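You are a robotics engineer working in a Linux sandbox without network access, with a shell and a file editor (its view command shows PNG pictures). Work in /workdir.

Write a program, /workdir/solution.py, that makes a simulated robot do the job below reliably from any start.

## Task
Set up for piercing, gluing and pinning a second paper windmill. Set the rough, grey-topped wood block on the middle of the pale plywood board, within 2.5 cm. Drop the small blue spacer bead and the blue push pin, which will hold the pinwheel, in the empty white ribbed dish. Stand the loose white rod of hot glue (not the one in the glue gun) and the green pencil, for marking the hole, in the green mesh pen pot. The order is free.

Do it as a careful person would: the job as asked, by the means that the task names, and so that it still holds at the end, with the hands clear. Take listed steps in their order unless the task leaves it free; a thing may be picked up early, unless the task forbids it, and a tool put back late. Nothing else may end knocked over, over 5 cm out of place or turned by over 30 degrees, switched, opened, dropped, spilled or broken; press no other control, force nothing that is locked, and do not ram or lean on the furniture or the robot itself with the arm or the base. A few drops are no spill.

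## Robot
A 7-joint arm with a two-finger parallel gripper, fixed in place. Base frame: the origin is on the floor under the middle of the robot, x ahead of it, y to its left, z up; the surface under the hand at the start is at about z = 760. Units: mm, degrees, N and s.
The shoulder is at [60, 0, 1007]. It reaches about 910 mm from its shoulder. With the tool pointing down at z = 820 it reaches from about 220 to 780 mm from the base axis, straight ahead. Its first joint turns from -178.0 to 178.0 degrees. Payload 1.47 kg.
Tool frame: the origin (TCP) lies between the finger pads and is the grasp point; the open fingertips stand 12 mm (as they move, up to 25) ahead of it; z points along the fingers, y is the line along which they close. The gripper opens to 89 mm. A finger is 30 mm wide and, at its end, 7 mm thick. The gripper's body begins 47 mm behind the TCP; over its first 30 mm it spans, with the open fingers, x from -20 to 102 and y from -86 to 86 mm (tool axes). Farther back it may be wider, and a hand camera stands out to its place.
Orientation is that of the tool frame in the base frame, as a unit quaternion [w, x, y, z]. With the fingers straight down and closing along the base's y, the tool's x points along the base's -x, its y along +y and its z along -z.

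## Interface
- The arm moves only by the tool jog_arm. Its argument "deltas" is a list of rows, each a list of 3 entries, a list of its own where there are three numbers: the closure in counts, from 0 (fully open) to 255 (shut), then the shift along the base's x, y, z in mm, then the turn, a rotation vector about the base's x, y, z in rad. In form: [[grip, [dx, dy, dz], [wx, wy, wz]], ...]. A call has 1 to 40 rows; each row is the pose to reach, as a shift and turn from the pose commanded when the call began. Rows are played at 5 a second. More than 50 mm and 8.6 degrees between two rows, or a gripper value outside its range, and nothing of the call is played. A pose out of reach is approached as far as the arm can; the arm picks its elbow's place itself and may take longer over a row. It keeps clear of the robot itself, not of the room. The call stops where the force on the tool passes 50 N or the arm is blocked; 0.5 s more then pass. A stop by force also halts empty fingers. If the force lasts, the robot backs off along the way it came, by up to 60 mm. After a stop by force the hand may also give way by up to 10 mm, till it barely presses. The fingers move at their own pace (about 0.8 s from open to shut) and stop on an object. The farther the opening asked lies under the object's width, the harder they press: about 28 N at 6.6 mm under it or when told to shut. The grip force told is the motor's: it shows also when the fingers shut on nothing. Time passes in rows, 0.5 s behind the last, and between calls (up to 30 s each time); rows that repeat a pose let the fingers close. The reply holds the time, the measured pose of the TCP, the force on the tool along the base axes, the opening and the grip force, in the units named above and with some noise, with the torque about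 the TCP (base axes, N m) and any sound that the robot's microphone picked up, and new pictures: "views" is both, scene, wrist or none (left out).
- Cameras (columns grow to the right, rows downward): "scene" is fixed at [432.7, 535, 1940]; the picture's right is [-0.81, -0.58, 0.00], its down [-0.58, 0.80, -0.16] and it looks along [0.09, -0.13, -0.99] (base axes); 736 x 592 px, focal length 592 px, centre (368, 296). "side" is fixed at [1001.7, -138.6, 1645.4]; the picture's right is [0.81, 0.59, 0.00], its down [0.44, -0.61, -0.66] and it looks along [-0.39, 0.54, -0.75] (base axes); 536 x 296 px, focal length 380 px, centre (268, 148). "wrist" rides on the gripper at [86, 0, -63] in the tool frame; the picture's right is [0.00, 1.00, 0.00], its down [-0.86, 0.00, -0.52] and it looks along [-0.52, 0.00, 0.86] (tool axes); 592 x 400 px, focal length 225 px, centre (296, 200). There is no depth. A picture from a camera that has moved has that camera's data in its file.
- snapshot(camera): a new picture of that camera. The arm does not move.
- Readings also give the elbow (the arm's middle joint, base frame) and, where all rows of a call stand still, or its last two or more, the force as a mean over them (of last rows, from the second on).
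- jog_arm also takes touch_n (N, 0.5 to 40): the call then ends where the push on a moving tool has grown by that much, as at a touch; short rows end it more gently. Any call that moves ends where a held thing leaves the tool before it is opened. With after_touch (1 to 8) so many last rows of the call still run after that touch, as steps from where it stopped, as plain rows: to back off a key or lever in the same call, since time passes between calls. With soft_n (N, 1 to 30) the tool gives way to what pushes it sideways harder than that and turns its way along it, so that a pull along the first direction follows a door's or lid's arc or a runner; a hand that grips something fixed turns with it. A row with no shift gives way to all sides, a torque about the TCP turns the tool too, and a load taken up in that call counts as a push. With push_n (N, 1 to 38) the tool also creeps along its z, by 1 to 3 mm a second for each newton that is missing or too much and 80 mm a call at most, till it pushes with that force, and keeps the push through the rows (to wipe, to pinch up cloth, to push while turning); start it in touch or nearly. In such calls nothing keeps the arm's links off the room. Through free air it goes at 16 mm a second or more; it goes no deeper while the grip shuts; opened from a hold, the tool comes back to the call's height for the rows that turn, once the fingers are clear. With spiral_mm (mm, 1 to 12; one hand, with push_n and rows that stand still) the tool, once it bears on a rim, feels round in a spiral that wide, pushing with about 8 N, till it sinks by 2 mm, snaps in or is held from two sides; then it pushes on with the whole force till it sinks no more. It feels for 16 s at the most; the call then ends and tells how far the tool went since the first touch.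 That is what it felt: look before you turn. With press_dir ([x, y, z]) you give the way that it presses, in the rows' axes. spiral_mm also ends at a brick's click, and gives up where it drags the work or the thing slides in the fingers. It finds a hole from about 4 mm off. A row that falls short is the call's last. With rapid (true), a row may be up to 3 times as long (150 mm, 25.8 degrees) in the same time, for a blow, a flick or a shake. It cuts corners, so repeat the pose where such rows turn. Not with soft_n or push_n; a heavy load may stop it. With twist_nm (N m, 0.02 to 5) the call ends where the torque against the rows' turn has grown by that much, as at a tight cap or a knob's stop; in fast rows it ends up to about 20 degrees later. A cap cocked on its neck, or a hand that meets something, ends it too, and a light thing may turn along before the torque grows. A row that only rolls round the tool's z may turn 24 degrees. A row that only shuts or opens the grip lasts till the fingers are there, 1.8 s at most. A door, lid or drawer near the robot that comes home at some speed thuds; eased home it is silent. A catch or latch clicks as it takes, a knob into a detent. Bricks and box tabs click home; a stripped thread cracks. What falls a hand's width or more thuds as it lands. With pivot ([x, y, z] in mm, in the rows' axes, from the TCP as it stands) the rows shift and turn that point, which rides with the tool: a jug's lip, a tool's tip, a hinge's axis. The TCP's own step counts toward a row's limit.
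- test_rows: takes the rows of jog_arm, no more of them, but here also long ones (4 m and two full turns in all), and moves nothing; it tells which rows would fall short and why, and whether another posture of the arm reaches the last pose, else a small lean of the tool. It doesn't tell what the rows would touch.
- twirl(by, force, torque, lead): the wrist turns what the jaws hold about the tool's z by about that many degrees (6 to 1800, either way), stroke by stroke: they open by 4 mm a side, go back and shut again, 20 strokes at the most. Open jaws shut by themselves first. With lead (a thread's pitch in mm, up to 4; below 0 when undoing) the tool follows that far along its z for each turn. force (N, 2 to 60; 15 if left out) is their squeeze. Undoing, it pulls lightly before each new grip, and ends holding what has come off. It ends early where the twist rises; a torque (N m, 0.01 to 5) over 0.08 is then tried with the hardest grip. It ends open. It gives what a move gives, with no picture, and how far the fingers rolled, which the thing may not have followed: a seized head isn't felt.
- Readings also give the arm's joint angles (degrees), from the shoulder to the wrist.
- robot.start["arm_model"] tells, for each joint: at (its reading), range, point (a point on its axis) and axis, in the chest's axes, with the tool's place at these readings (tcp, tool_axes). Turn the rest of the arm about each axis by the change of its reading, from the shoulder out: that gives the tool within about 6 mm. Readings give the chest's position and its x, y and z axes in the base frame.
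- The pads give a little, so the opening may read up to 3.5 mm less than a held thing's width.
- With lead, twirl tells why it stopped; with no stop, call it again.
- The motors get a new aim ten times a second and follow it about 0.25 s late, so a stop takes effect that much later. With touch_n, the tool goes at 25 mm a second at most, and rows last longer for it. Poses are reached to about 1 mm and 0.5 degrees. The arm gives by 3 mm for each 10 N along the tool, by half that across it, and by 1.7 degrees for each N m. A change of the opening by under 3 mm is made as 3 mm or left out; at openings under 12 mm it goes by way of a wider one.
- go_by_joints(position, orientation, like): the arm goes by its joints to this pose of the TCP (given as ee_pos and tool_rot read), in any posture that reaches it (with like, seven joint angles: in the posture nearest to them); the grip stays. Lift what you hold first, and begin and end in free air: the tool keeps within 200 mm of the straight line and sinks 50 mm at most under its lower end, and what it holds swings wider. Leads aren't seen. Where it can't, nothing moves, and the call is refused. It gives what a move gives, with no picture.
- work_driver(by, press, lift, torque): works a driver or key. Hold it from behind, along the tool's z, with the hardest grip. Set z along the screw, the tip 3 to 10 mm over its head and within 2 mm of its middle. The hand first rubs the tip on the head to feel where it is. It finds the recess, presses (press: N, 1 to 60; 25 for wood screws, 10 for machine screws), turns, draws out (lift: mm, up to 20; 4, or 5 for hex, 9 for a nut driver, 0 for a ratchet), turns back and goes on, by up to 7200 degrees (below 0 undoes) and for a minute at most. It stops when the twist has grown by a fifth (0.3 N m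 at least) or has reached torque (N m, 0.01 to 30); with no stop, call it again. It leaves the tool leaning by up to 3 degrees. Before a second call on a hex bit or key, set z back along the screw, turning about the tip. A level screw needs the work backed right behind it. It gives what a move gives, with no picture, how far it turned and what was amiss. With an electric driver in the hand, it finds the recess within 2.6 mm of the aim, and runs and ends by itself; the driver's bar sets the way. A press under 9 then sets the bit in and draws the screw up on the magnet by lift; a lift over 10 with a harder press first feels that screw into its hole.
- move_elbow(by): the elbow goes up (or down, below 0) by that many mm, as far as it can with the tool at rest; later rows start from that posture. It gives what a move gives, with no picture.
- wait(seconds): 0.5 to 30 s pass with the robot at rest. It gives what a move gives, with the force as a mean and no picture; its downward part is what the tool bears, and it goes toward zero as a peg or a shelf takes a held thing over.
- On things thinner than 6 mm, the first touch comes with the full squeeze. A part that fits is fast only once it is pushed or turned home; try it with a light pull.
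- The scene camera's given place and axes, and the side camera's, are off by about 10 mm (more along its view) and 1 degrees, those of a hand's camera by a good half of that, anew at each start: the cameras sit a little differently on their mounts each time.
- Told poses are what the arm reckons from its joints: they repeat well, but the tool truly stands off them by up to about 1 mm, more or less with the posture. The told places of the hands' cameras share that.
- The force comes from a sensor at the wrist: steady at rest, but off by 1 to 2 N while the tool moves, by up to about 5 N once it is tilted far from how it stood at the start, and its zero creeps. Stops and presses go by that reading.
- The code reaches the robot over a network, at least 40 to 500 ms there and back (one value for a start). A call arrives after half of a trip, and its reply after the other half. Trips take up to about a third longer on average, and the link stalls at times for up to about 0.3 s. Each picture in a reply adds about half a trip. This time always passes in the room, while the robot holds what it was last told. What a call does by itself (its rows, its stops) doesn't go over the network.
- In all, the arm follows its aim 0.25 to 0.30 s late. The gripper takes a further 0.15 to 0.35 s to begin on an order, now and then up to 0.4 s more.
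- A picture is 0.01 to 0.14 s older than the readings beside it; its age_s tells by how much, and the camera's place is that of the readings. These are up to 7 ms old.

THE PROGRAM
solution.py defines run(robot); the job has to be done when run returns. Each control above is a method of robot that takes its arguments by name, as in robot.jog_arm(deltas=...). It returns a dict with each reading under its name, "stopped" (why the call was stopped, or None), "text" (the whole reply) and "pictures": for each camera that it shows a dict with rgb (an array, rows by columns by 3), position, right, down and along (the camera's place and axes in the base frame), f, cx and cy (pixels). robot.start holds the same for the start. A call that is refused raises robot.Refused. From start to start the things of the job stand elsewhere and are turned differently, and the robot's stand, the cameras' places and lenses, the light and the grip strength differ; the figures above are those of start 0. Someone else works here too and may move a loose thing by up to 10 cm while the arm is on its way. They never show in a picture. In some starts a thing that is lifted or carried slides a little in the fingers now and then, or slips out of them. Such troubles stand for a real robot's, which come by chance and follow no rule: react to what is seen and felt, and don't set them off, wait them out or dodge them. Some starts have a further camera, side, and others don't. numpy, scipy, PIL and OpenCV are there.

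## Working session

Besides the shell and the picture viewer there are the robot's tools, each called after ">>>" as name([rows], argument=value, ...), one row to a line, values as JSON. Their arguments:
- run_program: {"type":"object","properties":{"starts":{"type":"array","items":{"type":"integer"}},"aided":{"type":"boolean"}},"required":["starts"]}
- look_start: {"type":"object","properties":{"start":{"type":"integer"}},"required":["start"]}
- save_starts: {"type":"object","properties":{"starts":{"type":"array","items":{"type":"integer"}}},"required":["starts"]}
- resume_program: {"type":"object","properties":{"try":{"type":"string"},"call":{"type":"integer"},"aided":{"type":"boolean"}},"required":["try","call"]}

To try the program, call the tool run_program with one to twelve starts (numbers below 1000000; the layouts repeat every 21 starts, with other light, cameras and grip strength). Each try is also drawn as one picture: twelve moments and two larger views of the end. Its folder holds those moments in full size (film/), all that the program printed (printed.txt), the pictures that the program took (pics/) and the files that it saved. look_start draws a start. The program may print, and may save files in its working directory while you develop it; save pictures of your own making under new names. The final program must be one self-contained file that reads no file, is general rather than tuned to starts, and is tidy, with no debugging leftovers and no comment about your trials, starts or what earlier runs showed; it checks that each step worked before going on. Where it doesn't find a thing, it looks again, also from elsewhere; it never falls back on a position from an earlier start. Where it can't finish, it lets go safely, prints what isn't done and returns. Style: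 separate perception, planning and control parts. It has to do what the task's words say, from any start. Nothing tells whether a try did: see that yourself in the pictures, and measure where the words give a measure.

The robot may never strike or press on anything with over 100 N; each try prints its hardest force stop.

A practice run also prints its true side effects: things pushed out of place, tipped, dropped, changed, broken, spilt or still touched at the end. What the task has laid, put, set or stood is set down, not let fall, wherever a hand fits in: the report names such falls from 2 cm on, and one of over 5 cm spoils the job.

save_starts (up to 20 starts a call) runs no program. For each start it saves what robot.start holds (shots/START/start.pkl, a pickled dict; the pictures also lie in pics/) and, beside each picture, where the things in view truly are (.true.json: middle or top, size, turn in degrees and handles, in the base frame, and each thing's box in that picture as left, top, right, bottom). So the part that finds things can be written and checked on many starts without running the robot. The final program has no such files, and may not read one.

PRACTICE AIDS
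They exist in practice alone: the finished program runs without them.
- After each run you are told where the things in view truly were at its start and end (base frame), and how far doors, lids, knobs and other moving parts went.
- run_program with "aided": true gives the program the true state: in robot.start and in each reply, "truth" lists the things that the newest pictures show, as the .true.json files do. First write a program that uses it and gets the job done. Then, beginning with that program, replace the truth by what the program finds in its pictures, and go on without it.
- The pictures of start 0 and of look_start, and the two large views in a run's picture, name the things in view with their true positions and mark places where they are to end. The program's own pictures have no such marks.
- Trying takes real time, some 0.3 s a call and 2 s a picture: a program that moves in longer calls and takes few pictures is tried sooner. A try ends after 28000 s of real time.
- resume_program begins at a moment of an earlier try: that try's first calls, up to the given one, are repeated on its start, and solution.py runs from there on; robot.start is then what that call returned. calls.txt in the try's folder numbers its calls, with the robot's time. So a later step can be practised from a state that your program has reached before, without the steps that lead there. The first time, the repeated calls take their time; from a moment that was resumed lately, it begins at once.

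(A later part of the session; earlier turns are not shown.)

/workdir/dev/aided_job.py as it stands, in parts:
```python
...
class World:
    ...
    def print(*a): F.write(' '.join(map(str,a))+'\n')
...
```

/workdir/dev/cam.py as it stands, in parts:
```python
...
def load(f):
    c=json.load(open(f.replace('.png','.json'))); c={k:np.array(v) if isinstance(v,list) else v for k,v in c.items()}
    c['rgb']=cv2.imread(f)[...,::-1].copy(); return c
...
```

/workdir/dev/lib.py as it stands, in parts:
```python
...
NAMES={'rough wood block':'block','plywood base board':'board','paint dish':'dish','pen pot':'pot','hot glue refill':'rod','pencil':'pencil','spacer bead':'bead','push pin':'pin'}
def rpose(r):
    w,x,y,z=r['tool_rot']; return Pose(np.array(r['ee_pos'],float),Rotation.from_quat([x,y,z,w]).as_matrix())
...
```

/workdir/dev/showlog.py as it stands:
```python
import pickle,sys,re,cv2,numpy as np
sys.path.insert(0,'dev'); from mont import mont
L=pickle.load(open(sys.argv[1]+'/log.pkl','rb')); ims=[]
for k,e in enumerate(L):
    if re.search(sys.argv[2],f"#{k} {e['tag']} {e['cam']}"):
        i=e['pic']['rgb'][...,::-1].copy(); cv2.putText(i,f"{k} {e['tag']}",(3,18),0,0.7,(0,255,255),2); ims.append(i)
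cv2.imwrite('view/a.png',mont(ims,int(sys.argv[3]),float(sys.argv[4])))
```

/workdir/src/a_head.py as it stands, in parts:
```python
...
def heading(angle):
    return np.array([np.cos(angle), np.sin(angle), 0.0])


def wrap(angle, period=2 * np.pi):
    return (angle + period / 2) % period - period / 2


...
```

```bash
cd /workdir; sed -n '/GRASP pencil/,$p' runs/014_start43/dbg.txt | cut -c1-190; grep -E "block|board" runs/014_start41/dbg.txt | grep -v "inspect.*\(pot\|dish\)" | cut -c1-170; python3 dev/showlog.py runs/014_start43 'place hover pencil|inspect pencil' 3 0.75
```

```text
 217.2 GRASP pencil [615.7, 164.7, 789.1] az 56 tilt 30 gap 26.0 cost 2.3 2.9s
 226.6   refresh#22 pencil:0.99/1.0/5
 226.6   hover pencil [618.6, 159.8, 789.1] az 56 tilt 30 gap 26.0 cost 2.3
 232.3   refresh#23 pencil:0.71/1.0/4
 237.8   STOP stopped in row 6: the force on the tool changed by as much as was aske [619.8, 157.9, 789.6]
 242.5   picked gap 7.7 z 790.0
 244.8   STOP the held thing left the tool; the commanded pose is now the measured o [619.3, 158.6, 1015.5]
 246.1 PRINT pencil: it slipped out of the fingers
 255.1   MOVED pencil [644.0, 195.0, 764.0] [572.0, 95.0, 763.0] tilt 51
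 261.8 survey#27 4 pot:0.67/1.0/9 dish:0.96/1.0/6 block:0.77/1.0/4 pencil:0.89/1.0/12 board:1.00/0.8/4 5s
 261.8 GRASP pencil [552.5, 79.8, 789.1] az 49 tilt 30 gap 26.0 cost 2.0 2.1s
 277.7   refresh#28 pencil:0.98/1.0/6
 277.7   hover pencil [550.7, 73.8, 789.1] az 49 tilt 30 gap 26.0 cost 2.0
 283.5   refresh#29 pencil:0.66/1.0/7
 288.7   STOP stopped in row 6: the force on the tool changed by as much as was aske [552.7, 74.0, 789.5]
 293.4   picked gap 7.7 z 789.9
 295.5   STOP the held thing left the tool; the commanded pose is now the measured o [578.2, 87.8, 921.7]
 296.8 PRINT pencil: it slipped out of the fingers
 307.6   MOVED pencil [572.0, 95.0, 763.0] [567.0, 104.0, 763.0] tilt 69
 315.1 survey#33 4 pot:0.66/1.0/9 dish:0.98/1.0/6 block:0.77/1.0/3 pencil:0.92/1.0/11 board:1.00/0.8/4 6s
 315.1 GRASP pencil [546.4, 88.9, 789.1] az 47 tilt 30 gap 26.0 cost 2.0 2.7s
 332.1   refresh#34 pencil:0.98/1.0/5
 332.1   hover pencil [544.8, 82.9, 789.1] az 46 tilt 30 gap 26.0 cost 2.0
 337.9   refresh#35 pencil:0.67/1.0/3
 343.0   STOP stopped in row 6: the force on the tool changed by as much as was aske [544.7, 80.4, 789.4]
 347.6   picked gap 7.7 z 789.8
 356.0   MOVED rod [737.0, 113.0, 812.0] [740.0, 110.0, 812.0] tilt 22
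 356.0   MOVED pot [735.0, 99.0, 809.0] [738.0, 95.0, 809.0] tilt 0
 356.0   inhand pencil [-9.0, -0.1, 7.2] tilt 86 gap 7.7
 356.0   refresh#36 pot:0.66/0.7/2
 358.1   inhand pencil [-8.5, -1.5, 8.7] tilt 86 gap 7.7
 358.1   refresh#37 pot:0.75/0.5/3
 358.1   hover pot [747.2, 85.1, 882.9] az 160 tilt 32 gap 15.0 cost 2.0
 367.0   STOP stopped in row 7: the force on the tool changed by as much as was aske [747.4, 85.5, 893.0]
 368.4   lowered True [0.2, 0.4, 10.1] [-0.1, -0.2, 0.5] gap 6.7
 382.9   refresh#38 pot:0.86/1.0/3
 382.9 inspect#38 pot ['bead', 'block', 'pin', 'rod']  [('rod', [-1.2, 2.9, 0.6], 21, 22)] 
 382.9 PRINT pencil: it is not seen at its place (pot)
 396.9 survey#42 4 pot:0.64/1.0/10 dish:0.98/1.0/6 block:0.78/1.0/4 board:1.00/0.8/4 5s
 415.8 survey#46 8 pot:0.67/1.0/10 dish:0.97/1.0/7 block:0.76/1.0/3 board:1.00/0.8/4 9s
 436.0 survey#50 12 pot:0.67/1.0/10 dish:0.97/1.0/7 block:0.76/1.0/3 board:0.54/0.4/9 13s
 456.4   refresh#51 pot:0.82/1.0/3
 456.4 inspect#51 pot ['bead', 'block', 'pencil', 'pin', 'rod']  [('rod', [-1.0, 1.6, -0.1], 23, 22), ('pencil', [-12.4, 9.6, -11.9], 35, 90)] 
 460.8   refresh#52 dish:1.00/1.0/1
 460.8 inspect#52 dish ['bead', 'block', 'pencil', 'pin', 'rod'] [(84, 1.2), (75, 2.8)]  
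 464.2   refresh#53 block:0.76/1.0/2
 464.2   refresh#53 board:1.00/0.8/4
 464.2 inspect#53 board ['bead', 'block', 'pencil', 'pin', 'rod']   [-5.0, 3.0, 27.0]
 470.2   refresh#54 pot:0.85/1.0/3
 470.2 inspect#54 pot ['bead', 'block', 'pencil', 'pin', 'rod']  [('rod', [-1.0, 1.6, -0.1], 23, 22), ('pencil', [-12.4, 9.6, -11.9], 35, 90)] 
 470.2 PRINT Done: block on the board, bead and pin in the dish, rod and pencil in the pot.
  17.9 survey#4 4 pot:0.69/1.0/6 dish:0.99/1.0/3 block:0.66/1.0/4 board:1.00/1.0/4 rod:1.00/1.0/5 pencil:0.96/1.0/10 bead:0.22/1.0/5 pin:0.22/1.0/9 6s
 100.4 GRASP block [180.2, 407.9, 802.5] az 135 tilt 0 gap 76.0 cost 0.4 0.3s
 106.8   refresh#13 block:0.55/1.0/2
 106.8   hover block [182.5, 404.2, 802.5] az 135 tilt 0 gap 76.0 cost 0.4
 112.7   refresh#14 block:0.52/1.0/1
 124.3 PRINT block: it slipped out of the fingers
 134.3   MOVED block [182.0, 406.0, 782.0] [210.0, 427.0, 782.0] tilt 0
 134.3   MOVED board [296.0, 479.0, 764.0] [301.0, 482.0, 764.0] tilt 0
 140.9 survey#18 4 pot:0.70/1.0/6 dish:0.99/1.0/4 block:0.90/1.0/3 board:1.00/0.9/4 rod:1.00/1.0/5 pencil:0.95/1.0/10 7s
 140.9 GRASP block [208.0, 425.0, 802.5] az 110 tilt 0 gap 76.0 cost 0.3 0.3s
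 156.4   refresh#19 block:0.84/1.0/1
 156.4   hover block [209.4, 427.8, 802.5] az 109 tilt 0 gap 76.0 cost 0.3
 162.3   refresh#20 block:0.66/1.0/1
 173.6   inhand block [0.1, 0.1, 0.7] tilt 0 gap 47.9
 173.6   hover board [297.6, 479.8, 811.5] az 44 tilt 0 gap 68.0 cost 0.2
 189.4   refresh#22 block:0.80/1.0/2
 189.4   refresh#22 board:1.00/0.8/2
 189.4 inspect#22 board ['bead', 'block', 'pin']   [-4.0, -2.0, 27.0]
 314.3   refresh#32 block:0.80/1.0/3
 314.3   refresh#32 board:1.00/0.8/2
 314.3 inspect#32 board ['bead', 'block', 'pencil', 'pin', 'rod']   [-4.0, -2.0, 27.0]
 319.8 PRINT Done: block on the board, bead and pin in the dish, rod and pencil in the pot.
```

View /workdir/view/a.png

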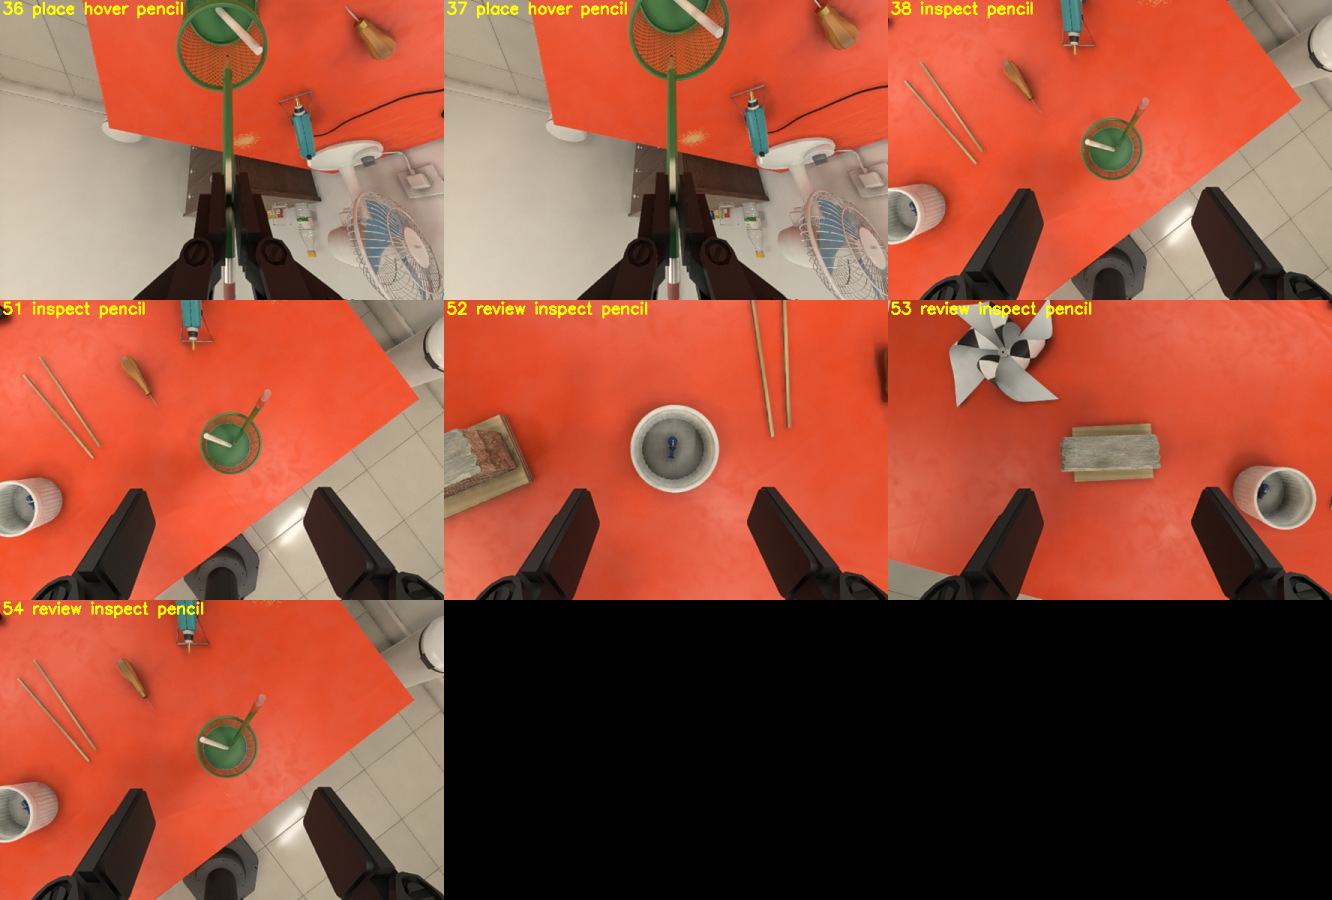

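```bash
cd /workdir; cat > dev/case5.py <<'E'
import sys; sys.path.insert(0,'dev')
from lib import *
def cen(e,n):
    for t in e['truth']:
        if NAMES.get(t['name'])==n and np.hypot(t['centre'][0]-60,t['centre'][1])<900: return np.array(t['centre'],float),t.get('tilt')
    return None,None
for f in sorted(glob.glob('runs/01[14]*/log.pkl')):
    L=pickle.load(open(f,'rb'))
    hp=[k for k,e in enumerate(L) if 'place hover pencil' in e['tag']]
    if not hp or hp[-1]+1>=len(L): continue
    e=L[hp[-1]]; a=L[hp[-1]+1]; pot,_=cen(a,'pot'); r0,t0=cen(e,'rod'); r1,t1=cen(a,'rod'); p0,_=cen(e,'pencil'); p1,_=cen(a,'pencil')
    if r0 is None or p1 is None: continue
    R=rpose(e['reading']).R; way=np.arctan2(-R[1,0],-R[0,0]); rw=np.arctan2(*(r0-pot)[1::-1]); side=(rpose(e['reading']).p-pot)@heading(way+np.pi/2)
    pw=np.arctan2(*(p1-pot)[1::-1])
    print(f[5:-8],'rod',t0,'->',t1,'pencil way rel rod',round(np.degrees(wrap(way-rw))),'side',round(side),'ends rel rod',round(np.degrees(wrap(pw-rw))),'off',round(np.linalg.norm((p1-pot)[:2])))
E
python3 dev/case5.py
```

```text
011_start13 rod 21 -> 21 pencil way rel rod -60 side -2 ends rel rod -62 off 16
011_start2 rod 22 -> 22 pencil way rel rod -10 side 2 ends rel rod -20 off 16
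011_start21 rod 22 -> 22 pencil way rel rod -26 side -7 ends rel rod -33 off 16
011_start23 rod 19 -> 19 pencil way rel rod -91 side 1 ends rel rod -89 off 16
011_start3 rod 23 -> 23 pencil way rel rod -26 side -1 ends rel rod -33 off 15
011_start6 rod 21 -> 21 pencil way rel rod -58 side 1 ends rel rod -63 off 16
011_start8 rod 42 -> 42 pencil way rel rod 59 side 7 ends rel rod 68 off 17
014_start36 rod 26 -> 37 pencil way rel rod 6 side -1 ends rel rod 21 off 16
014_start37 rod 25 -> 25 pencil way rel rod -5 side 8 ends rel rod 18 off 17
014_start38 rod 25 -> 25 pencil way rel rod 0 side -8 ends rel rod -28 off 17
014_start39 rod 25 -> 25 pencil way rel rod -55 side -7 ends rel rod -48 off 16
014_start40 rod 27 -> 27 pencil way rel rod 112 side 8 ends rel rod 124 off 16
014_start41 rod 24 -> 35 pencil way rel rod 1 side 1 ends rel rod -2 off 15
014_start42 rod 26 -> 26 pencil way rel rod -25 side 0 ends rel rod -32 off 16
014_start43 rod 22 -> 22 pencil way rel rod -103 side -6 ends rel rod -115 off 30
014_start44 rod 26 -> 26 pencil way rel rod 10 side 6 ends rel rod 31 off 16
014_start45 rod 25 -> 25 pencil way rel rod -5 side -6 ends rel rod -25 off 16
014_start46 rod 26 -> 26 pencil way rel rod -10 side 13 ends rel rod 24 off 20
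014_start47 rod 26 -> 26 pencil way rel rod -8 side -9 ends rel rod -21 off 17
```

```bash
cd /workdir && wc -l src/*.py && cat src/a_head.py && cat src/b_see.py
```

```text
  150 src/a_head.py
  535 src/b_see.py
  449 src/c_plan.py
  110 src/d_control.py
  231 src/e_job.py
 1475 total
"""Set a craft table up for a second paper windmill.

The wood block goes on the plywood board, the bead and the push pin into the dish, and the
glue rod and the pencil into the pen pot. Lengths are in mm, in the robot's base frame.

Perception  calibrates the hand camera on the fingers and fits the things' outlines.
Planning    chooses grasps, releases and paths that the arm reaches and that stay clear.
Control     moves the hand and reports what it feels.
Job         looks, does one step, checks it, and goes on until nothing is left to do.
"""
from dataclasses import dataclass, field, replace
from functools import lru_cache
from itertools import product

import cv2
import numpy as np
from scipy import ndimage
from scipy.optimize import least_squares
from scipy.spatial.transform import Rotation

# ======================================================================================
# What is known beforehand, and geometry that all parts share
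# ======================================================================================

TABLE_Z = 760.0
UP = np.array([0.0, 0.0, 1.0])

SIZE = {  # length, width and height of each thing as it rests on the table
    "block": (136.0, 48.0, 45.0),
    "board": (130.0, 90.0, 9.0),
    "dish": (89.0, 89.0, 46.0),
    "pot": (80.0, 80.0, 98.0),
    "rod": (100.0, 7.0, 7.0),
    "pencil": (172.0, 7.5, 7.5),
    "bead": (12.0, 12.0, 6.0),
    "pin": (15.0, 9.0, 9.0),
}
HOLLOW = {"dish": (37.0, 8.0), "pot": (37.0, 4.0)}  # inner radius, height of the floor
GOAL = {"bead": "dish", "pin": "dish", "block": "board", "rod": "pot", "pencil": "pot"}
GRIP = {  # the least and the most opening at which the fingers hold each thing properly
    "bead": (3.0, 17.0),
    "pin": (3.0, 17.0),
    "block": (41.0, 54.0),
    "rod": (3.0, 9.5),
    "pencil": (3.0, 9.5),
}
STICKS = ("rod", "pencil")
TRINKETS = ("bead", "pin")

FULL_GAP = 88.8
PAD_HALF_WIDTH = 15.0
CAMERA_PITCH = np.radians(31.0)  # at this tilt of the tool its camera looks straight down


class Trouble(Exception):
    """A step went wrong; the job lets go, looks again and retries."""


@dataclass
class Thing:
    name: str
    xy: np.ndarray
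    yaw: float = 0.0
    base: float = TABLE_Z  # height of its underside
    score: float = 1.0  # how well it matched the picture
    seen: float = 1.0  # the share of its outline that showed
    slender: float = 1.0  # length over width, of a blue spot
    area: float = 0.0  # of a blue spot

    @property
    def top(self):
        return self.base + SIZE[self.name][2]

    @property
    def middle(self):
        return np.append(self.xy, (self.base + self.top) / 2)

    def to_base(self, points):
        """Points given along, across and above the thing's foot, in the base frame."""
        return np.asarray(points) @ turn_about_z(self.yaw).T + np.append(self.xy, self.base)


@dataclass
class Pose:
    p: np.ndarray
    R: np.ndarray
    q: np.ndarray = None  # joint angles that reach it

    def shifted(self, by):
        return Pose(self.p + by, self.R, self.q)

    def to_base(self, points):
        return np.asarray(points) @ self.R.T + self.p

    def to_tool(self, points):
        return (np.asarray(points) - self.p) @ self.R


def heading(angle):
    return np.array([np.cos(angle), np.sin(angle), 0.0])


def wrap(angle, period=2 * np.pi):
    return (angle + period / 2) % period - period / 2


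def turn_about_z(angle):
    c, s = np.cos(angle), np.sin(angle)
    return np.array([[c, -s, 0.0], [s, c, 0.0], [0.0, 0.0, 1.0]])


def turn_between(start, end):
    return Rotation.from_matrix(end @ start.T).as_rotvec()


def tool_axes(azimuth, tilt=0.0):
    """Fingers down, the camera on the azimuth's side; a tilt points the fingers that way."""
    x = heading(azimuth) * np.cos(tilt) + UP * np.sin(tilt)
    z = heading(azimuth) * np.sin(tilt) - UP * np.cos(tilt)
    return np.column_stack([x, np.cross(z, x), z])


def tip_reach(gap):
    """How far the fingertips stand ahead of the TCP at this opening."""
    return np.sqrt(55.0 ** 2 - (gap / 2 - 9.0) ** 2) - 29.9


def grid(*axes):
    return np.stack(np.meshgrid(*axes, indexing="ij"), -1).reshape(-1, len(axes))


def box_points(x, y, z, step):
    """Points on the faces of a box that is given by its three ranges."""
    axes = [np.linspace(a, b, int(np.ceil(abs(b - a) / step)) + 1) for a, b in (x, y, z)]
    points = grid(*axes)
    return points[np.any([np.isin(points[:, k], r) for k, r in enumerate((x, y, z))], axis=0)]


def finger_boxes(gap):
    """The moving parts of the gripper as boxes in the tool frame."""
    g, t = gap / 2, tip_reach(gap)
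    half = [((-15.5, 15.5), (g, g + 8), (t - 40, t)),
            ((-9, 9), (g + 8, g + 16), (t - 40, t - 14)),
            ((-16, 16), (g, g + 21), (t - 56, t - 37)),
            ((-17, 17), (10, g + 21), (-55, t - 50)),
            ((-10, 10), (g + 16, g + 35), (t - 70, t - 48)),
            ((-10, 10), (30, max(g + 42, 62)), (-95, t - 62))]
    return half + [(x, (-y[1], -y[0]), z) for x, y, z in half]


# ======================================================================================
# Perception
# ======================================================================================

CAMERA_PLACE = np.array([86.0, 0.0, -63.0])  # the hand camera in the tool frame, roughly
COLOUR = {  # the map in which each thing stands out; a thing may hide those listed after it
    "pot": "green", "dish": "not cloth", "block": "grey", "board": "tan", "rod": "white", "pencil": "green"}
SURE = {  # the least score at which an outline is taken for the thing
    "pot": 0.3, "dish": 0.45, "block": 0.4, "board": 0.5, "rod": 0.6, "pencil": 0.45}
DISH_TAPER = 3.0  # its foot is that much narrower than its rim
PAINTED = {"pencil": 136.0, "rod": 100.0}  # the length over which a stick has its colour


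def ramp(value, nought, one):
    return np.clip((value - nought) / (one - nought), 0, 1)


def colour_maps(rgb):
    """How much each pixel has the things' colours, or any but that of the red cloth."""
    r, g, b = cv2.GaussianBlur(rgb.astype(np.float32), (0, 0), 0.6).transpose(2, 0, 1)
    warm, yellow = (r - g) / (r + g + 20), (g - b) / (g + b + 20)
    warm *= 1 + 0.6 * ramp(r, 240, 254)  # clipping washes the red out
    light = np.median(r[warm > 0.3]) if (warm > 0.3).any() else 220.0
    neutral = ramp(yellow, 0.14, 0.06)
    return {"bright": np.maximum(r, g),
            "not cloth": ramp(warm, 0.33, 0.12),
            "grey": ramp(warm, 0.2, 0.06) * neutral * ramp(g, 0.15 * light, 0.3 * light),
            "tan": ramp(warm, 0.28, 0.1) * ramp(yellow, 0.04, 0.09) * ramp(warm, -0.1, -0.03),
            "white": ramp(warm, 0.3, 0.06) * neutral * ramp(b, 0.3 * light, 0.55 * light),
            "green": ramp(warm, 0.24, -0.02) * ramp(yellow, 0.04, 0.13) * ramp(r, 0.85 * light, 0.62 * light),
            "blue": -yellow}


def at_pixels(layer, pixels):
    return ndimage.map_coordinates(layer, [pixels[..., 1], pixels[..., 0]], order=1, cval=np.nan)


class View:
    """A picture, with the camera's place and what can't be seen in it."""

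    def __init__(self, picture, tool=None, gap=None):
        self.maps = colour_maps(picture["rgb"])
        self.shape = picture["rgb"].shape[:2]
        self.f, self.centre = picture["f"], np.array([picture["cx"], picture["cy"]]) - 0.5
        axes = np.column_stack([picture[k] for k in ("right", "down", "along")])
        self.told = Pose(np.array(picture["position"], float), Rotation.from_matrix(axes).as_matrix())
        self.camera, self.tool, self.gap = self.told, tool, gap
        self.hidden = np.zeros(self.shape, bool)

    def remount(self, error):
        """Corrects the camera's told place by a shift and a turn in its own axes."""
        self.camera = Pose(self.told.to_base(error[:3]), self.told.R @ Rotation.from_rotvec(error[3:]).as_matrix())

    def project(self, points):
        seen = self.camera.to_tool(points)
        return self.centre + self.f * seen[..., :2] / np.maximum(seen[..., 2:], 1.0)

    def on_plane(self, pixels, z):
        """Where the pixels' rays meet a level; far off for those that point away from it."""
        flat = (np.asarray(pixels) - self.centre) / self.f
        rays = np.concatenate([flat, np.ones_like(flat[..., :1])], -1) @ self.camera.R.T
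        return self.camera.p + rays * (z - self.camera.p[2]) / np.minimum(rays[..., 2:], -1e-3)

    def silhouette(self, points, margin=3):
        """The pixels that the convex hull of some points covers."""
        mask = np.zeros(self.shape, np.uint8)
        points = points[self.camera.to_tool(points)[:, 2] > 10.0]
        if len(points):
            hull = cv2.convexHull(np.round(self.project(points)).astype(np.int32))
            cv2.fillConvexPoly(mask, hull, 1)
            cv2.polylines(mask, [hull], True, 1, 2 * margin + 1)
        return mask > 0

    def hide_hand(self, load=()):
        for box in finger_boxes(self.gap) + [((-20, 20), (-52, 52), (-77, -47))]:
            self.hidden |= self.silhouette(self.tool.to_base(grid(*box)), 2)
        if len(load):
            self.hidden |= self.silhouette(self.tool.to_base(load), 13)

    def layer(self, colour, behind=(), grow=0.0):
        """A colour map, NaN where the hand or one of the given things is in the way."""
        hidden = self.hidden.copy()
        for thing in behind:
            hidden |= self.silhouette(hull_points(thing, grow))
        return np.where(hidden, np.nan, self.maps[colour]).astype(np.float32)

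    def sample(self, layer, points):
        return at_pixels(layer, self.project(points))

    def from_above(self, layer, xs, ys, z):
        """The layer as a map of that level, indexed by x and then y."""
        return self.sample(layer, grid(xs, ys, [z])).reshape(len(xs), len(ys))


def finger_outline(view):
    """Points on the fingers' outline, and its outward normals in the picture."""
    shut = view.gap < 10.0
    g, t = (-1.1 if shut else view.gap / 2), tip_reach(view.gap)
    edges = [((15, g + 3, t - 1.4), (15, g + 6, t - 1.4), (0, 0, 1)),  # from, to, outward
             ((15, g + 7.1, t - 3), (15, g + 7.1, t - 13), (0, 1, 0)),
             ((7, g + 14.2, t - 12), (7, g + 14.2, t - 30), (0, 1, 0))]
    if shut:
        edges += [((7, g + 9, t - 10.3), (7, g + 13, t - 10.3), (0, 0, 1))]
    else:
        edges += [((11, g, t - 0.9), (-11, g, t - 0.9), (0, 0, 1)),
                  ((-14.7, g, t - 4), (-14.7, g, t - 30), (0, -1, 0))]
    start, end, out = np.repeat(np.concatenate([edges, np.multiply(edges, (1, -1, 1))]), 6, 0).transpose(1, 0, 2)
    points = start + (end - start) * np.resize(np.linspace(0, 1, 6), len(start))[:, None]
    at, onward, outward = (view.project(view.tool.to_base(points + step)) for step in (0, (end - start) / 20, out))
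    normals = (onward - at)[:, ::-1] * (1, -1) / np.linalg.norm(onward - at, axis=1, keepdims=True)
    return view.tool.to_base(points), normals * np.sign((normals * (outward - at)).sum(1, keepdims=True))


def nearest_edges(view, points, normals, reach):
    """Where the picture gets brighter along each normal, and how clearly."""
    offsets = np.arange(-reach - 1, reach + 1.1, 0.25)
    at = view.project(points)
    profile = at_pixels(view.maps["bright"], at[:, None] + normals[:, None] * offsets[:, None])
    rise = np.nan_to_num(profile[:, 8:] - profile[:, :-8])
    weight = np.maximum(rise - 0.6 * rise.max(1, keepdims=True), 0) + 1e-9
    return at + normals * (weight @ offsets[4:-4] / weight.sum(1))[:, None], ramp(rise.max(1), 12, 45)


def mount_error(views):
    """How the hand camera sits off its told place, judged by where the fingers show."""
    outlines = [finger_outline(view) for view in views]
    shifts = grid(np.arange(-18, 19, 1.5), np.arange(-18, 19, 1.5), np.arange(-30, 31, 3.0))
    match = np.zeros(len(shifts))
    for view, (points, normals) in zip(views, outlines):
        at = view.project(points - (shifts @ view.told.R.T)[:, None])
        outside, inside = (at_pixels(view.maps["bright"], at + step * normals) for step in (2.5, -2.5))
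        match += np.nan_to_num(ramp(outside - inside, 0, 60)).sum(1)
    error = np.append(shifts[np.argmax(match)], np.zeros(3))

    def misses(error, edges):
        rows = [error / (6, 6, 8, 0.0015, 0.0015, 0.003)]
        for view, (points, normals), (found, weight) in zip(views, outlines, edges):
            view.remount(error)
            rows.append(((view.project(points) - found) * normals).sum(1) * weight / 0.6)
        return np.concatenate(rows)

    for reach in (4, 3, 2):
        for view in views:
            view.remount(error)
        edges = [nearest_edges(view, *outline, reach) for view, outline in zip(views, outlines)]
        error = least_squares(misses, error, loss="soft_l1", x_scale=[1, 1, 1, 0.01, 0.01, 0.01], args=[edges]).x
    return error


def mean_seen(values):
    seen = ~np.isnan(values)
    return np.where(seen, values, 0).sum(-1) / np.maximum(seen.sum(-1), 1)


def hull_points(thing, grow=0.0):
    length, width, height = np.add(SIZE[thing.name], (2 * grow, 2 * grow, 0))
    if thing.name in HOLLOW:
        ring = np.array([heading(a) for a in np.linspace(0, 2 * np.pi, 24)]) * width / 2
        return thing.to_base(np.vstack([ring, ring + UP * height]))
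    return thing.to_base(grid((-length / 2, length / 2), (-width / 2, width / 2), (0, height)))


def outline(name):
    """A thing's edges in its own frame: points, outward normals, how deep its colour goes
    behind them, and the height of the edge that shows where that side faces the camera."""
    length, width, height = SIZE[name]
    if name in HOLLOW:
        ring = np.array([heading(a) for a in np.arange(40) * np.pi / 20])
        edges = {"dish": [(44.5, 1, 10.0, 44.0, 0.0)],  # radius, outward or inward, depth, the two heights
                 "pot": [(40.5, 1, 2.0, 95.0, 95.0), (36.5, -1, 2.0, 95.0, 95.0), (40.0, 1, 10.0, 4.0, 4.0)]}
        parts = [(ring * radius + UP * z, ring * sense, np.full(40, depth), np.full(40, facing))
                 for radius, sense, depth, z, facing in edges[name]]
        return [np.concatenate(part) for part in zip(*parts)]
    length = PAINTED.get(name, length)
    z = height / 2 if name in STICKS else height
    along, across = np.linspace(-0.45, 0.45, 16) * length, np.linspace(-0.4, 0.4, 7) * width
    sides = [grid(along, [s * width / 2], [z]) for s in (1, -1)]
    ends = [grid([s * length / 2], across * (0.3 if name in STICKS else 1), [z]) for s in (1, -1)]
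    normals = np.repeat([[0, 1, 0], [0, -1, 0], [1, 0, 0], [-1, 0, 0]], (16, 16, 7, 7), axis=0)
    depth = np.where(normals[:, 0] == 0, min(width / 2, 10.0), 10.0)
    return np.vstack(sides + ends), normals, depth, np.full(len(depth), 2.0 if name == "board" else z)


OUTLINE = {name: outline(name) for name in COLOUR}


def edge_contrast(view, layer, thing, guesses, reach):
< truncated lines 345-410 >
            for guess in proposals(view, layer, name, allowed) + ([replace(last, base=TABLE_Z)] if last else [])]
    rivals = []
    for fit in sorted((f for f in fits if f.score > 0.2), key=lambda f: -f.score * f.seen):
        if len(rivals) < 4 and all(np.linalg.norm(fit.xy - other.xy) > 20.0 for other in rivals):
            rivals.append(fit)
    rivals = [agree(views, layers, rival) for rival in rivals]
    best = max(rivals, key=lambda thing: thing.score, default=None)
    return best if best and best.score > SURE[name] else None


def agree(views, layers, thing):
    """The thing as the nearest good view has it, scored by all the views that show it."""
    fits = [(fit_outline(view, layer, thing), view) for view, layer in zip(views, layers)]
    fits = [(fit, np.linalg.norm(view.camera.p - fit.middle)) for fit, view in fits if np.isfinite(fit.score)]
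    if not fits:
        return replace(thing, score=0.0)
    weights = np.array([fit.seen ** 2 for fit, _ in fits])
    best, _ = max(fits, key=lambda pair: pair[0].score * pair[0].seen ** 2 / pair[1])
    return replace(best, score=weights @ [fit.score for fit, _ in fits] / max(weights.sum(), 0.55))


def blue_spots(view, z, behind=()):
    """Small blue blobs, as things lying at that level with their area in mm^2."""
    blue = view.layer("blue", behind)
    labels, _ = ndimage.label(np.nan_to_num(blue) > 0.06)
    cut = set(labels[ndimage.binary_dilation(np.isnan(blue), iterations=1, border_value=1)])
    spots = []
    for label, (rows, columns) in ndimage.value_indices(labels, ignore_value=0).items():
        weight = blue[rows, columns]
        if label in cut or len(rows) < 3 or weight.max() < 0.13:
            continue
        pixels = np.column_stack([columns, rows])
        xy = view.on_plane(pixels, z + 4.0)[:, :2]
        middle = np.average(xy, axis=0, weights=weight)
        steps = view.on_plane(pixels.mean(0) + [[0, 0], [1, 0], [0, 1]], z + 4.0)[:, :2]
        area = len(rows) * abs(np.linalg.det(steps[1:] - steps[0]))
        spread, axes = np.linalg.eigh(np.cov(xy.T, aweights=weight) + 0.5 * np.eye(2))
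        if 20 < area < 450:
            spots.append(Thing("bead", middle, np.arctan2(axes[1, 1], axes[0, 1]), z, float(weight.max()),
                               slender=np.sqrt(spread[1] / spread[0]), area=area))
    return spots


def lies_free(view, spot):
    """Whether a spot is ringed by cloth or board, unlike a blue part of something larger."""
    ring = spot.to_base([heading(a) * 15.0 for a in np.arange(16) * np.pi / 8])
    return mean_seen(view.sample(view.layer("not cloth") * (1 - view.maps["tan"]), ring)) < 0.6


def leaning_sticks(pot, name):
    """Feet and directions of the ways a stick can lean from the pot's floor to its wall."""
    inner, floor = HOLLOW["pot"]
    length, width, _ = SIZE[name]
    free, depth = inner - width / 2, SIZE["pot"][2] - floor
    spots = np.arange(-33.0, 34, 3)
    x, y, way = grid(spots, spots, np.radians(np.arange(0, 360, 4))).T
    run = np.column_stack([free * np.cos(way) - x, free * np.sin(way) - y])
    span = np.linalg.norm(run, axis=1)
    stable = ((np.hypot(x, y) < free + 1) & (span > (12 if name == "rod" else 45))
              & (np.abs(x * np.sin(way) - y * np.cos(way)) < 22))
    axis = np.column_stack([run, np.minimum(np.sqrt(length ** 2 - span ** 2), depth)])[stable]
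    foot = np.column_stack([x, y, np.full(len(x), floor + 2.0)])[stable] + np.append(pot.xy, pot.base)
    return foot, axis / np.linalg.norm(axis, axis=1, keepdims=True)


def stick_in_pot(view, pot, name):
    """The foot and head of a stick that leans in the pot, seen from above; or None."""
    foot, axis = leaning_sticks(pot, name)
    length = SIZE[name][0]
    if name == "rod":
        stations = np.linspace(5.0, length - 3, 12)
    else:  # the green pencil only stands out above the green pot
        stations = np.linspace((pot.top - foot[:, 2]) / axis[:, 2] + 14, (length + PAINTED[name]) / 2, 12).T
    spine = foot[:, None] + stations[..., None] * axis[:, None]
    aside = np.cross(axis[:, None], spine - view.camera.p)
    aside *= 7.0 / np.linalg.norm(aside, axis=-1, keepdims=True)
    layer = view.layer(COLOUR[name])
    on, left, right = (view.sample(layer, spine + step) for step in (0, aside, -aside))
    contrast = np.nan_to_num(on - (left + right) / 2 - 0.25 * np.abs(left - right)).mean(1)
    shown = np.linalg.norm(view.project(spine[:, -1]) - view.project(spine[:, 0]), axis=1)
    k = np.argmax((contrast - 0.3) * (shown + 5.0))
    return (foot[k], foot[k] + length * axis[k]) if contrast[k] > 0.4 and shown[k] > 8.0 else None


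class Table:
    """The cloth's extent, and the clutter that is not part of the job, as maps from above."""

    CELL = 3.0
    AXIS = np.arange(-1100, 1100, CELL)
    LOW, HIGH = 8.0, 55.0  # the heights taken for thin and for bulky clutter

    def __init__(self, views):
        cloth = ndimage.binary_opening(self.mosaic(views, "not cloth") < 0.4, iterations=2)
        labels, count = ndimage.label(cloth)
        self.top = np.zeros(cloth.shape, np.uint8)
        if count:
            cells = np.argwhere(labels == np.argmax(np.bincount(labels[cloth])))
            cv2.fillConvexPoly(self.top, cv2.convexHull(cells[:, ::-1].astype(np.int32)), 1)
        self.inside = self.spread(self.top == 0) - self.spread(self.top == 1)
        self.clutter = []

    def mosaic(self, views, colour, behind=(), grow=0.0):
        """Each cell as the nearest camera that sees it has it."""
        plan = np.full((len(self.AXIS),) * 2, np.nan)
        nearest = np.full(plan.shape, np.inf)
        for view in views:
            seen = view.from_above(view.layer(colour, behind, grow), self.AXIS, self.AXIS, TABLE_Z)
            away = np.hypot(self.AXIS[:, None] - view.camera.p[0], self.AXIS - view.camera.p[1])
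            better = ~np.isnan(seen) & (away < nearest)
            plan[better], nearest[better] = seen[better], away[better]
        return plan

    def spread(self, cells):
        """Each cell's distance from the given ones."""
        return cv2.distanceTransform((~cells).astype(np.uint8), cv2.DIST_L2, 5) * self.CELL

    def at(self, plan, points):
        return ndimage.map_coordinates(plan, (points[:, :2].T - self.AXIS[0]) / self.CELL, order=1, mode="nearest")

    def margin(self, points):
        """How far the points are inside the table's edge."""
        return self.at(self.inside, points)

    def mark_clutter(self, views, known):
        """Takes whatever covers the cloth, but for the known things, as clutter."""
        cells = (self.mosaic(views, "not cloth", known, 6.0) > 0.42) & (self.inside > 20.0)
        labels, _ = ndimage.label(cells, np.ones((3, 3)))
        cells &= np.bincount(labels.ravel())[labels] > 8
        bulky = np.isin(labels, labels[self.spread(~cells) > 10.0])
        self.clutter = [(self.spread(part), height) for part, height in ((cells, self.LOW), (bulky, self.HIGH))]

    def distance(self, points):
        """From the clutter; never nil, as its shape is only guessed."""
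        apart = [np.hypot(self.at(plan, points), np.maximum(points[:, 2] - TABLE_Z - height, 0))
                 for plan, height in self.clutter]
        return np.maximum(np.min(apart + [np.full(len(points), 1e3)], axis=0), 1.5)


class World:
    """Where everything is, as far as the pictures so far tell."""

    REACH = 890.0  # from the shoulder; what lies farther off is not part of the job

    def __init__(self, shoulder, table):
        self.shoulder, self.table = shoulder, table
        self.things = {}  # those that rest on the table or on the board
        self.standing = {}  # foot and head of the sticks in the pot
        self.in_dish = []  # the blue spots there
        self.dropped_in = set()  # the trinkets that were let go there
        self.done = set()

    def find(self, name):
        if name not in self.things:
            raise Trouble(f"the {name} was not found")
        return self.things[name]

    def in_reach(self, points):
        return (np.hypot(*(points[:, :2] - self.shoulder[:2]).T) < self.REACH) & (self.table.margin(points) > -15.0)

    def sector(self):
        """The first and last bearing, from the shoulder, at which the table is in reach."""
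        cells = grid(Table.AXIS[::5], Table.AXIS[::5])
        ways = (cells[self.in_reach(cells)] - self.shoulder[:2]) @ (1, 1j)
        if not len(ways):
            return -1.5, 1.5
        middle = ways.mean()
        return np.angle(middle) + np.percentile(np.angle(ways / middle), (1, 99))

    def hiding(self, name):
        """The known things that may stand in the way of a view of this one."""
        order = list(COLOUR)
        return [t for other, t in self.things.items() if other in order[:order.index(name)] and other not in STICKS]

    def level(self, xy):
        """The height of what a thing at this place rests on."""
        board = self.things.get("board")
        on_board = board and np.all(np.abs((xy - board.xy) @ turn_about_z(board.yaw)[:2, :2])
                                    < np.divide(SIZE["board"][:2], 2))
        return board.top if on_board else TABLE_Z

    def survey(self, views):
        """Finds all the things anew."""
        self.table = Table(views)
        last, self.things = self.things, {}
        for name in (name for name in COLOUR if name not in self.standing):
            found = locate(views, name, self.in_reach, self.hiding(name), last.get(name))
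            if found:
                self.things[name] = found
        block, board = self.things.get("block"), last.get("board")
        if block and board and np.linalg.norm(block.xy - board.xy) < 40.0:
            self.things.setdefault("board", board)  # little of it shows under the block
        if "pot" in last and "pot" in self.things:
            shift = self.things["pot"].middle - last["pot"].middle
            self.standing = {name: (foot + shift, head + shift) for name, (foot, head) in self.standing.items()}
        for name in ("block", *STICKS):
            thing = self.things.get(name)
            if thing and self.level(thing.xy) > TABLE_Z:
                layers = [view.layer(COLOUR[name], self.hiding(name)) for view in views]
                self.things[name] = agree(views, layers, replace(thing, base=self.level(thing.xy)))
        self.find_trinkets(views)
        self.table.mark_clutter(views, self.things.values())

    def find_trinkets(self, views):
        """Takes the free blue spots for the trinkets, the more slender one for the pin."""
        behind = [self.things[name] for name in HOLLOW if name in self.things]
        sightings = [(np.linalg.norm(view.camera.p - spot.middle), spot) for view in views
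                     for spot in blue_spots(view, TABLE_Z, behind) if lies_free(view, spot)]
        spots = []
        for _, spot in sorted(sightings, key=lambda pair: pair[0]):
            if self.in_reach(spot.xy[None])[0] and all(np.linalg.norm(spot.xy - s.xy) > 14.0 for s in spots):
                spots.append(replace(spot, base=self.level(spot.xy)))
        names = [name for name in TRINKETS if name not in self.done]
        spots = sorted(spots[:len(names)], key=lambda spot: spot.slender)
        if len(spots) == 1 and spots[0].slender > 1.5:
            names.reverse()
        self.things.update({name: replace(spot, name=name) for name, spot in zip(names, spots)})
        self.dropped_in -= set(self.things)

    def in_view(self, view, name):
        """Whether enough of a thing's known place shows in a picture to judge it by."""
        rim = self.find(name).to_base(OUTLINE[name][0])
        return np.isfinite(view.sample(view.layer(COLOUR[name]), rim)).mean() > 0.2

    def refit(self, view, name, least_seen):
        """The thing as a close view shows it about its known place, or None."""
        thing = self.find(name)
        if name in TRINKETS:
            near = [s for s in blue_spots(view, thing.base) if np.linalg.norm(s.xy - thing.xy) < 20.0]
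            return min((replace(s, name=name) for s in near), key=lambda s: np.linalg.norm(s.xy - thing.xy),
                       default=None)
        layer = view.layer(COLOUR[name], self.hiding(name))
        fit = fit_outline(view, layer, fit_outline(view, layer, thing), least_seen)
        return fit if fit.score > 0.75 * SURE[name] else None

    def refresh(self, view, name):
        """Refines a thing's place, and those of tall things in view; trouble if it is gone."""
        for other in ("pot", "dish", "block"):
            if other != name and other in self.things:
                self.things[other] = self.refit(view, other, 0.7) or self.things[other]
        found = self.refit(view, name, 0.1 if name == "pot" else 0.3)
        if not found:
            raise Trouble(f"the {name} is not where it was")
        self.things[name] = found
        return found

    def expect(self, name, points, along):
        """Notes where a thing was let go, until it is seen there."""
        if name in STICKS:
            self.standing[name] = (points[0], points[-1])
        elif name in TRINKETS:
            self.dropped_in.add(name)
        else:
            yaw = np.arctan2(along[1], along[0])
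            self.things[name] = Thing(name, points[:, :2].mean(0), yaw, self.find("board").top)

    def inspect(self, view, goal):
        """Judges from a view from above which things are in or on a goal."""
        self.done -= {name for name in GOAL if GOAL[name] == goal}
        contents = {"board": self.on_board, "dish": self.dish_contents, "pot": self.pot_contents}[goal]
        self.done |= set(contents(view))

    def on_board(self, view):
        """The block counts if it is well within the 25 mm asked of the board's middle."""
        block = self.refresh(view, "block")
        return ["block"] if np.linalg.norm(block.xy - self.refresh(view, "board").xy) < 12.0 else []

    def pot_contents(self, view):
        pot = self.refresh(view, "pot")
        seen = {name: stick_in_pot(view, pot, name) for name in STICKS if name not in self.things}
        self.standing = {name: ends for name, ends in seen.items() if ends}
        return self.standing

    def dish_contents(self, view):
        """One trinket may cover the other; it counts if it was let go there and lies nowhere near."""
        dish, (inner, floor) = self.refresh(view, "dish"), HOLLOW["dish"]
        spots = blue_spots(view, dish.base + floor, [self.things[n] for n in TRINKETS if n in self.things])
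        self.in_dish = [spot for spot in spots if np.linalg.norm(spot.xy - dish.xy) < inner]
        count = sum(1 + (spot.area > 190.0) for spot in self.in_dish)
        if count and not any(lies_free(view, s) for s in spots if np.linalg.norm(s.xy - dish.xy) > inner):
            count = max(count, len(self.dropped_in))
        away = [name for name in TRINKETS if name not in self.things]
        return sorted(away, key=lambda name: name not in self.dropped_in)[:count]
```

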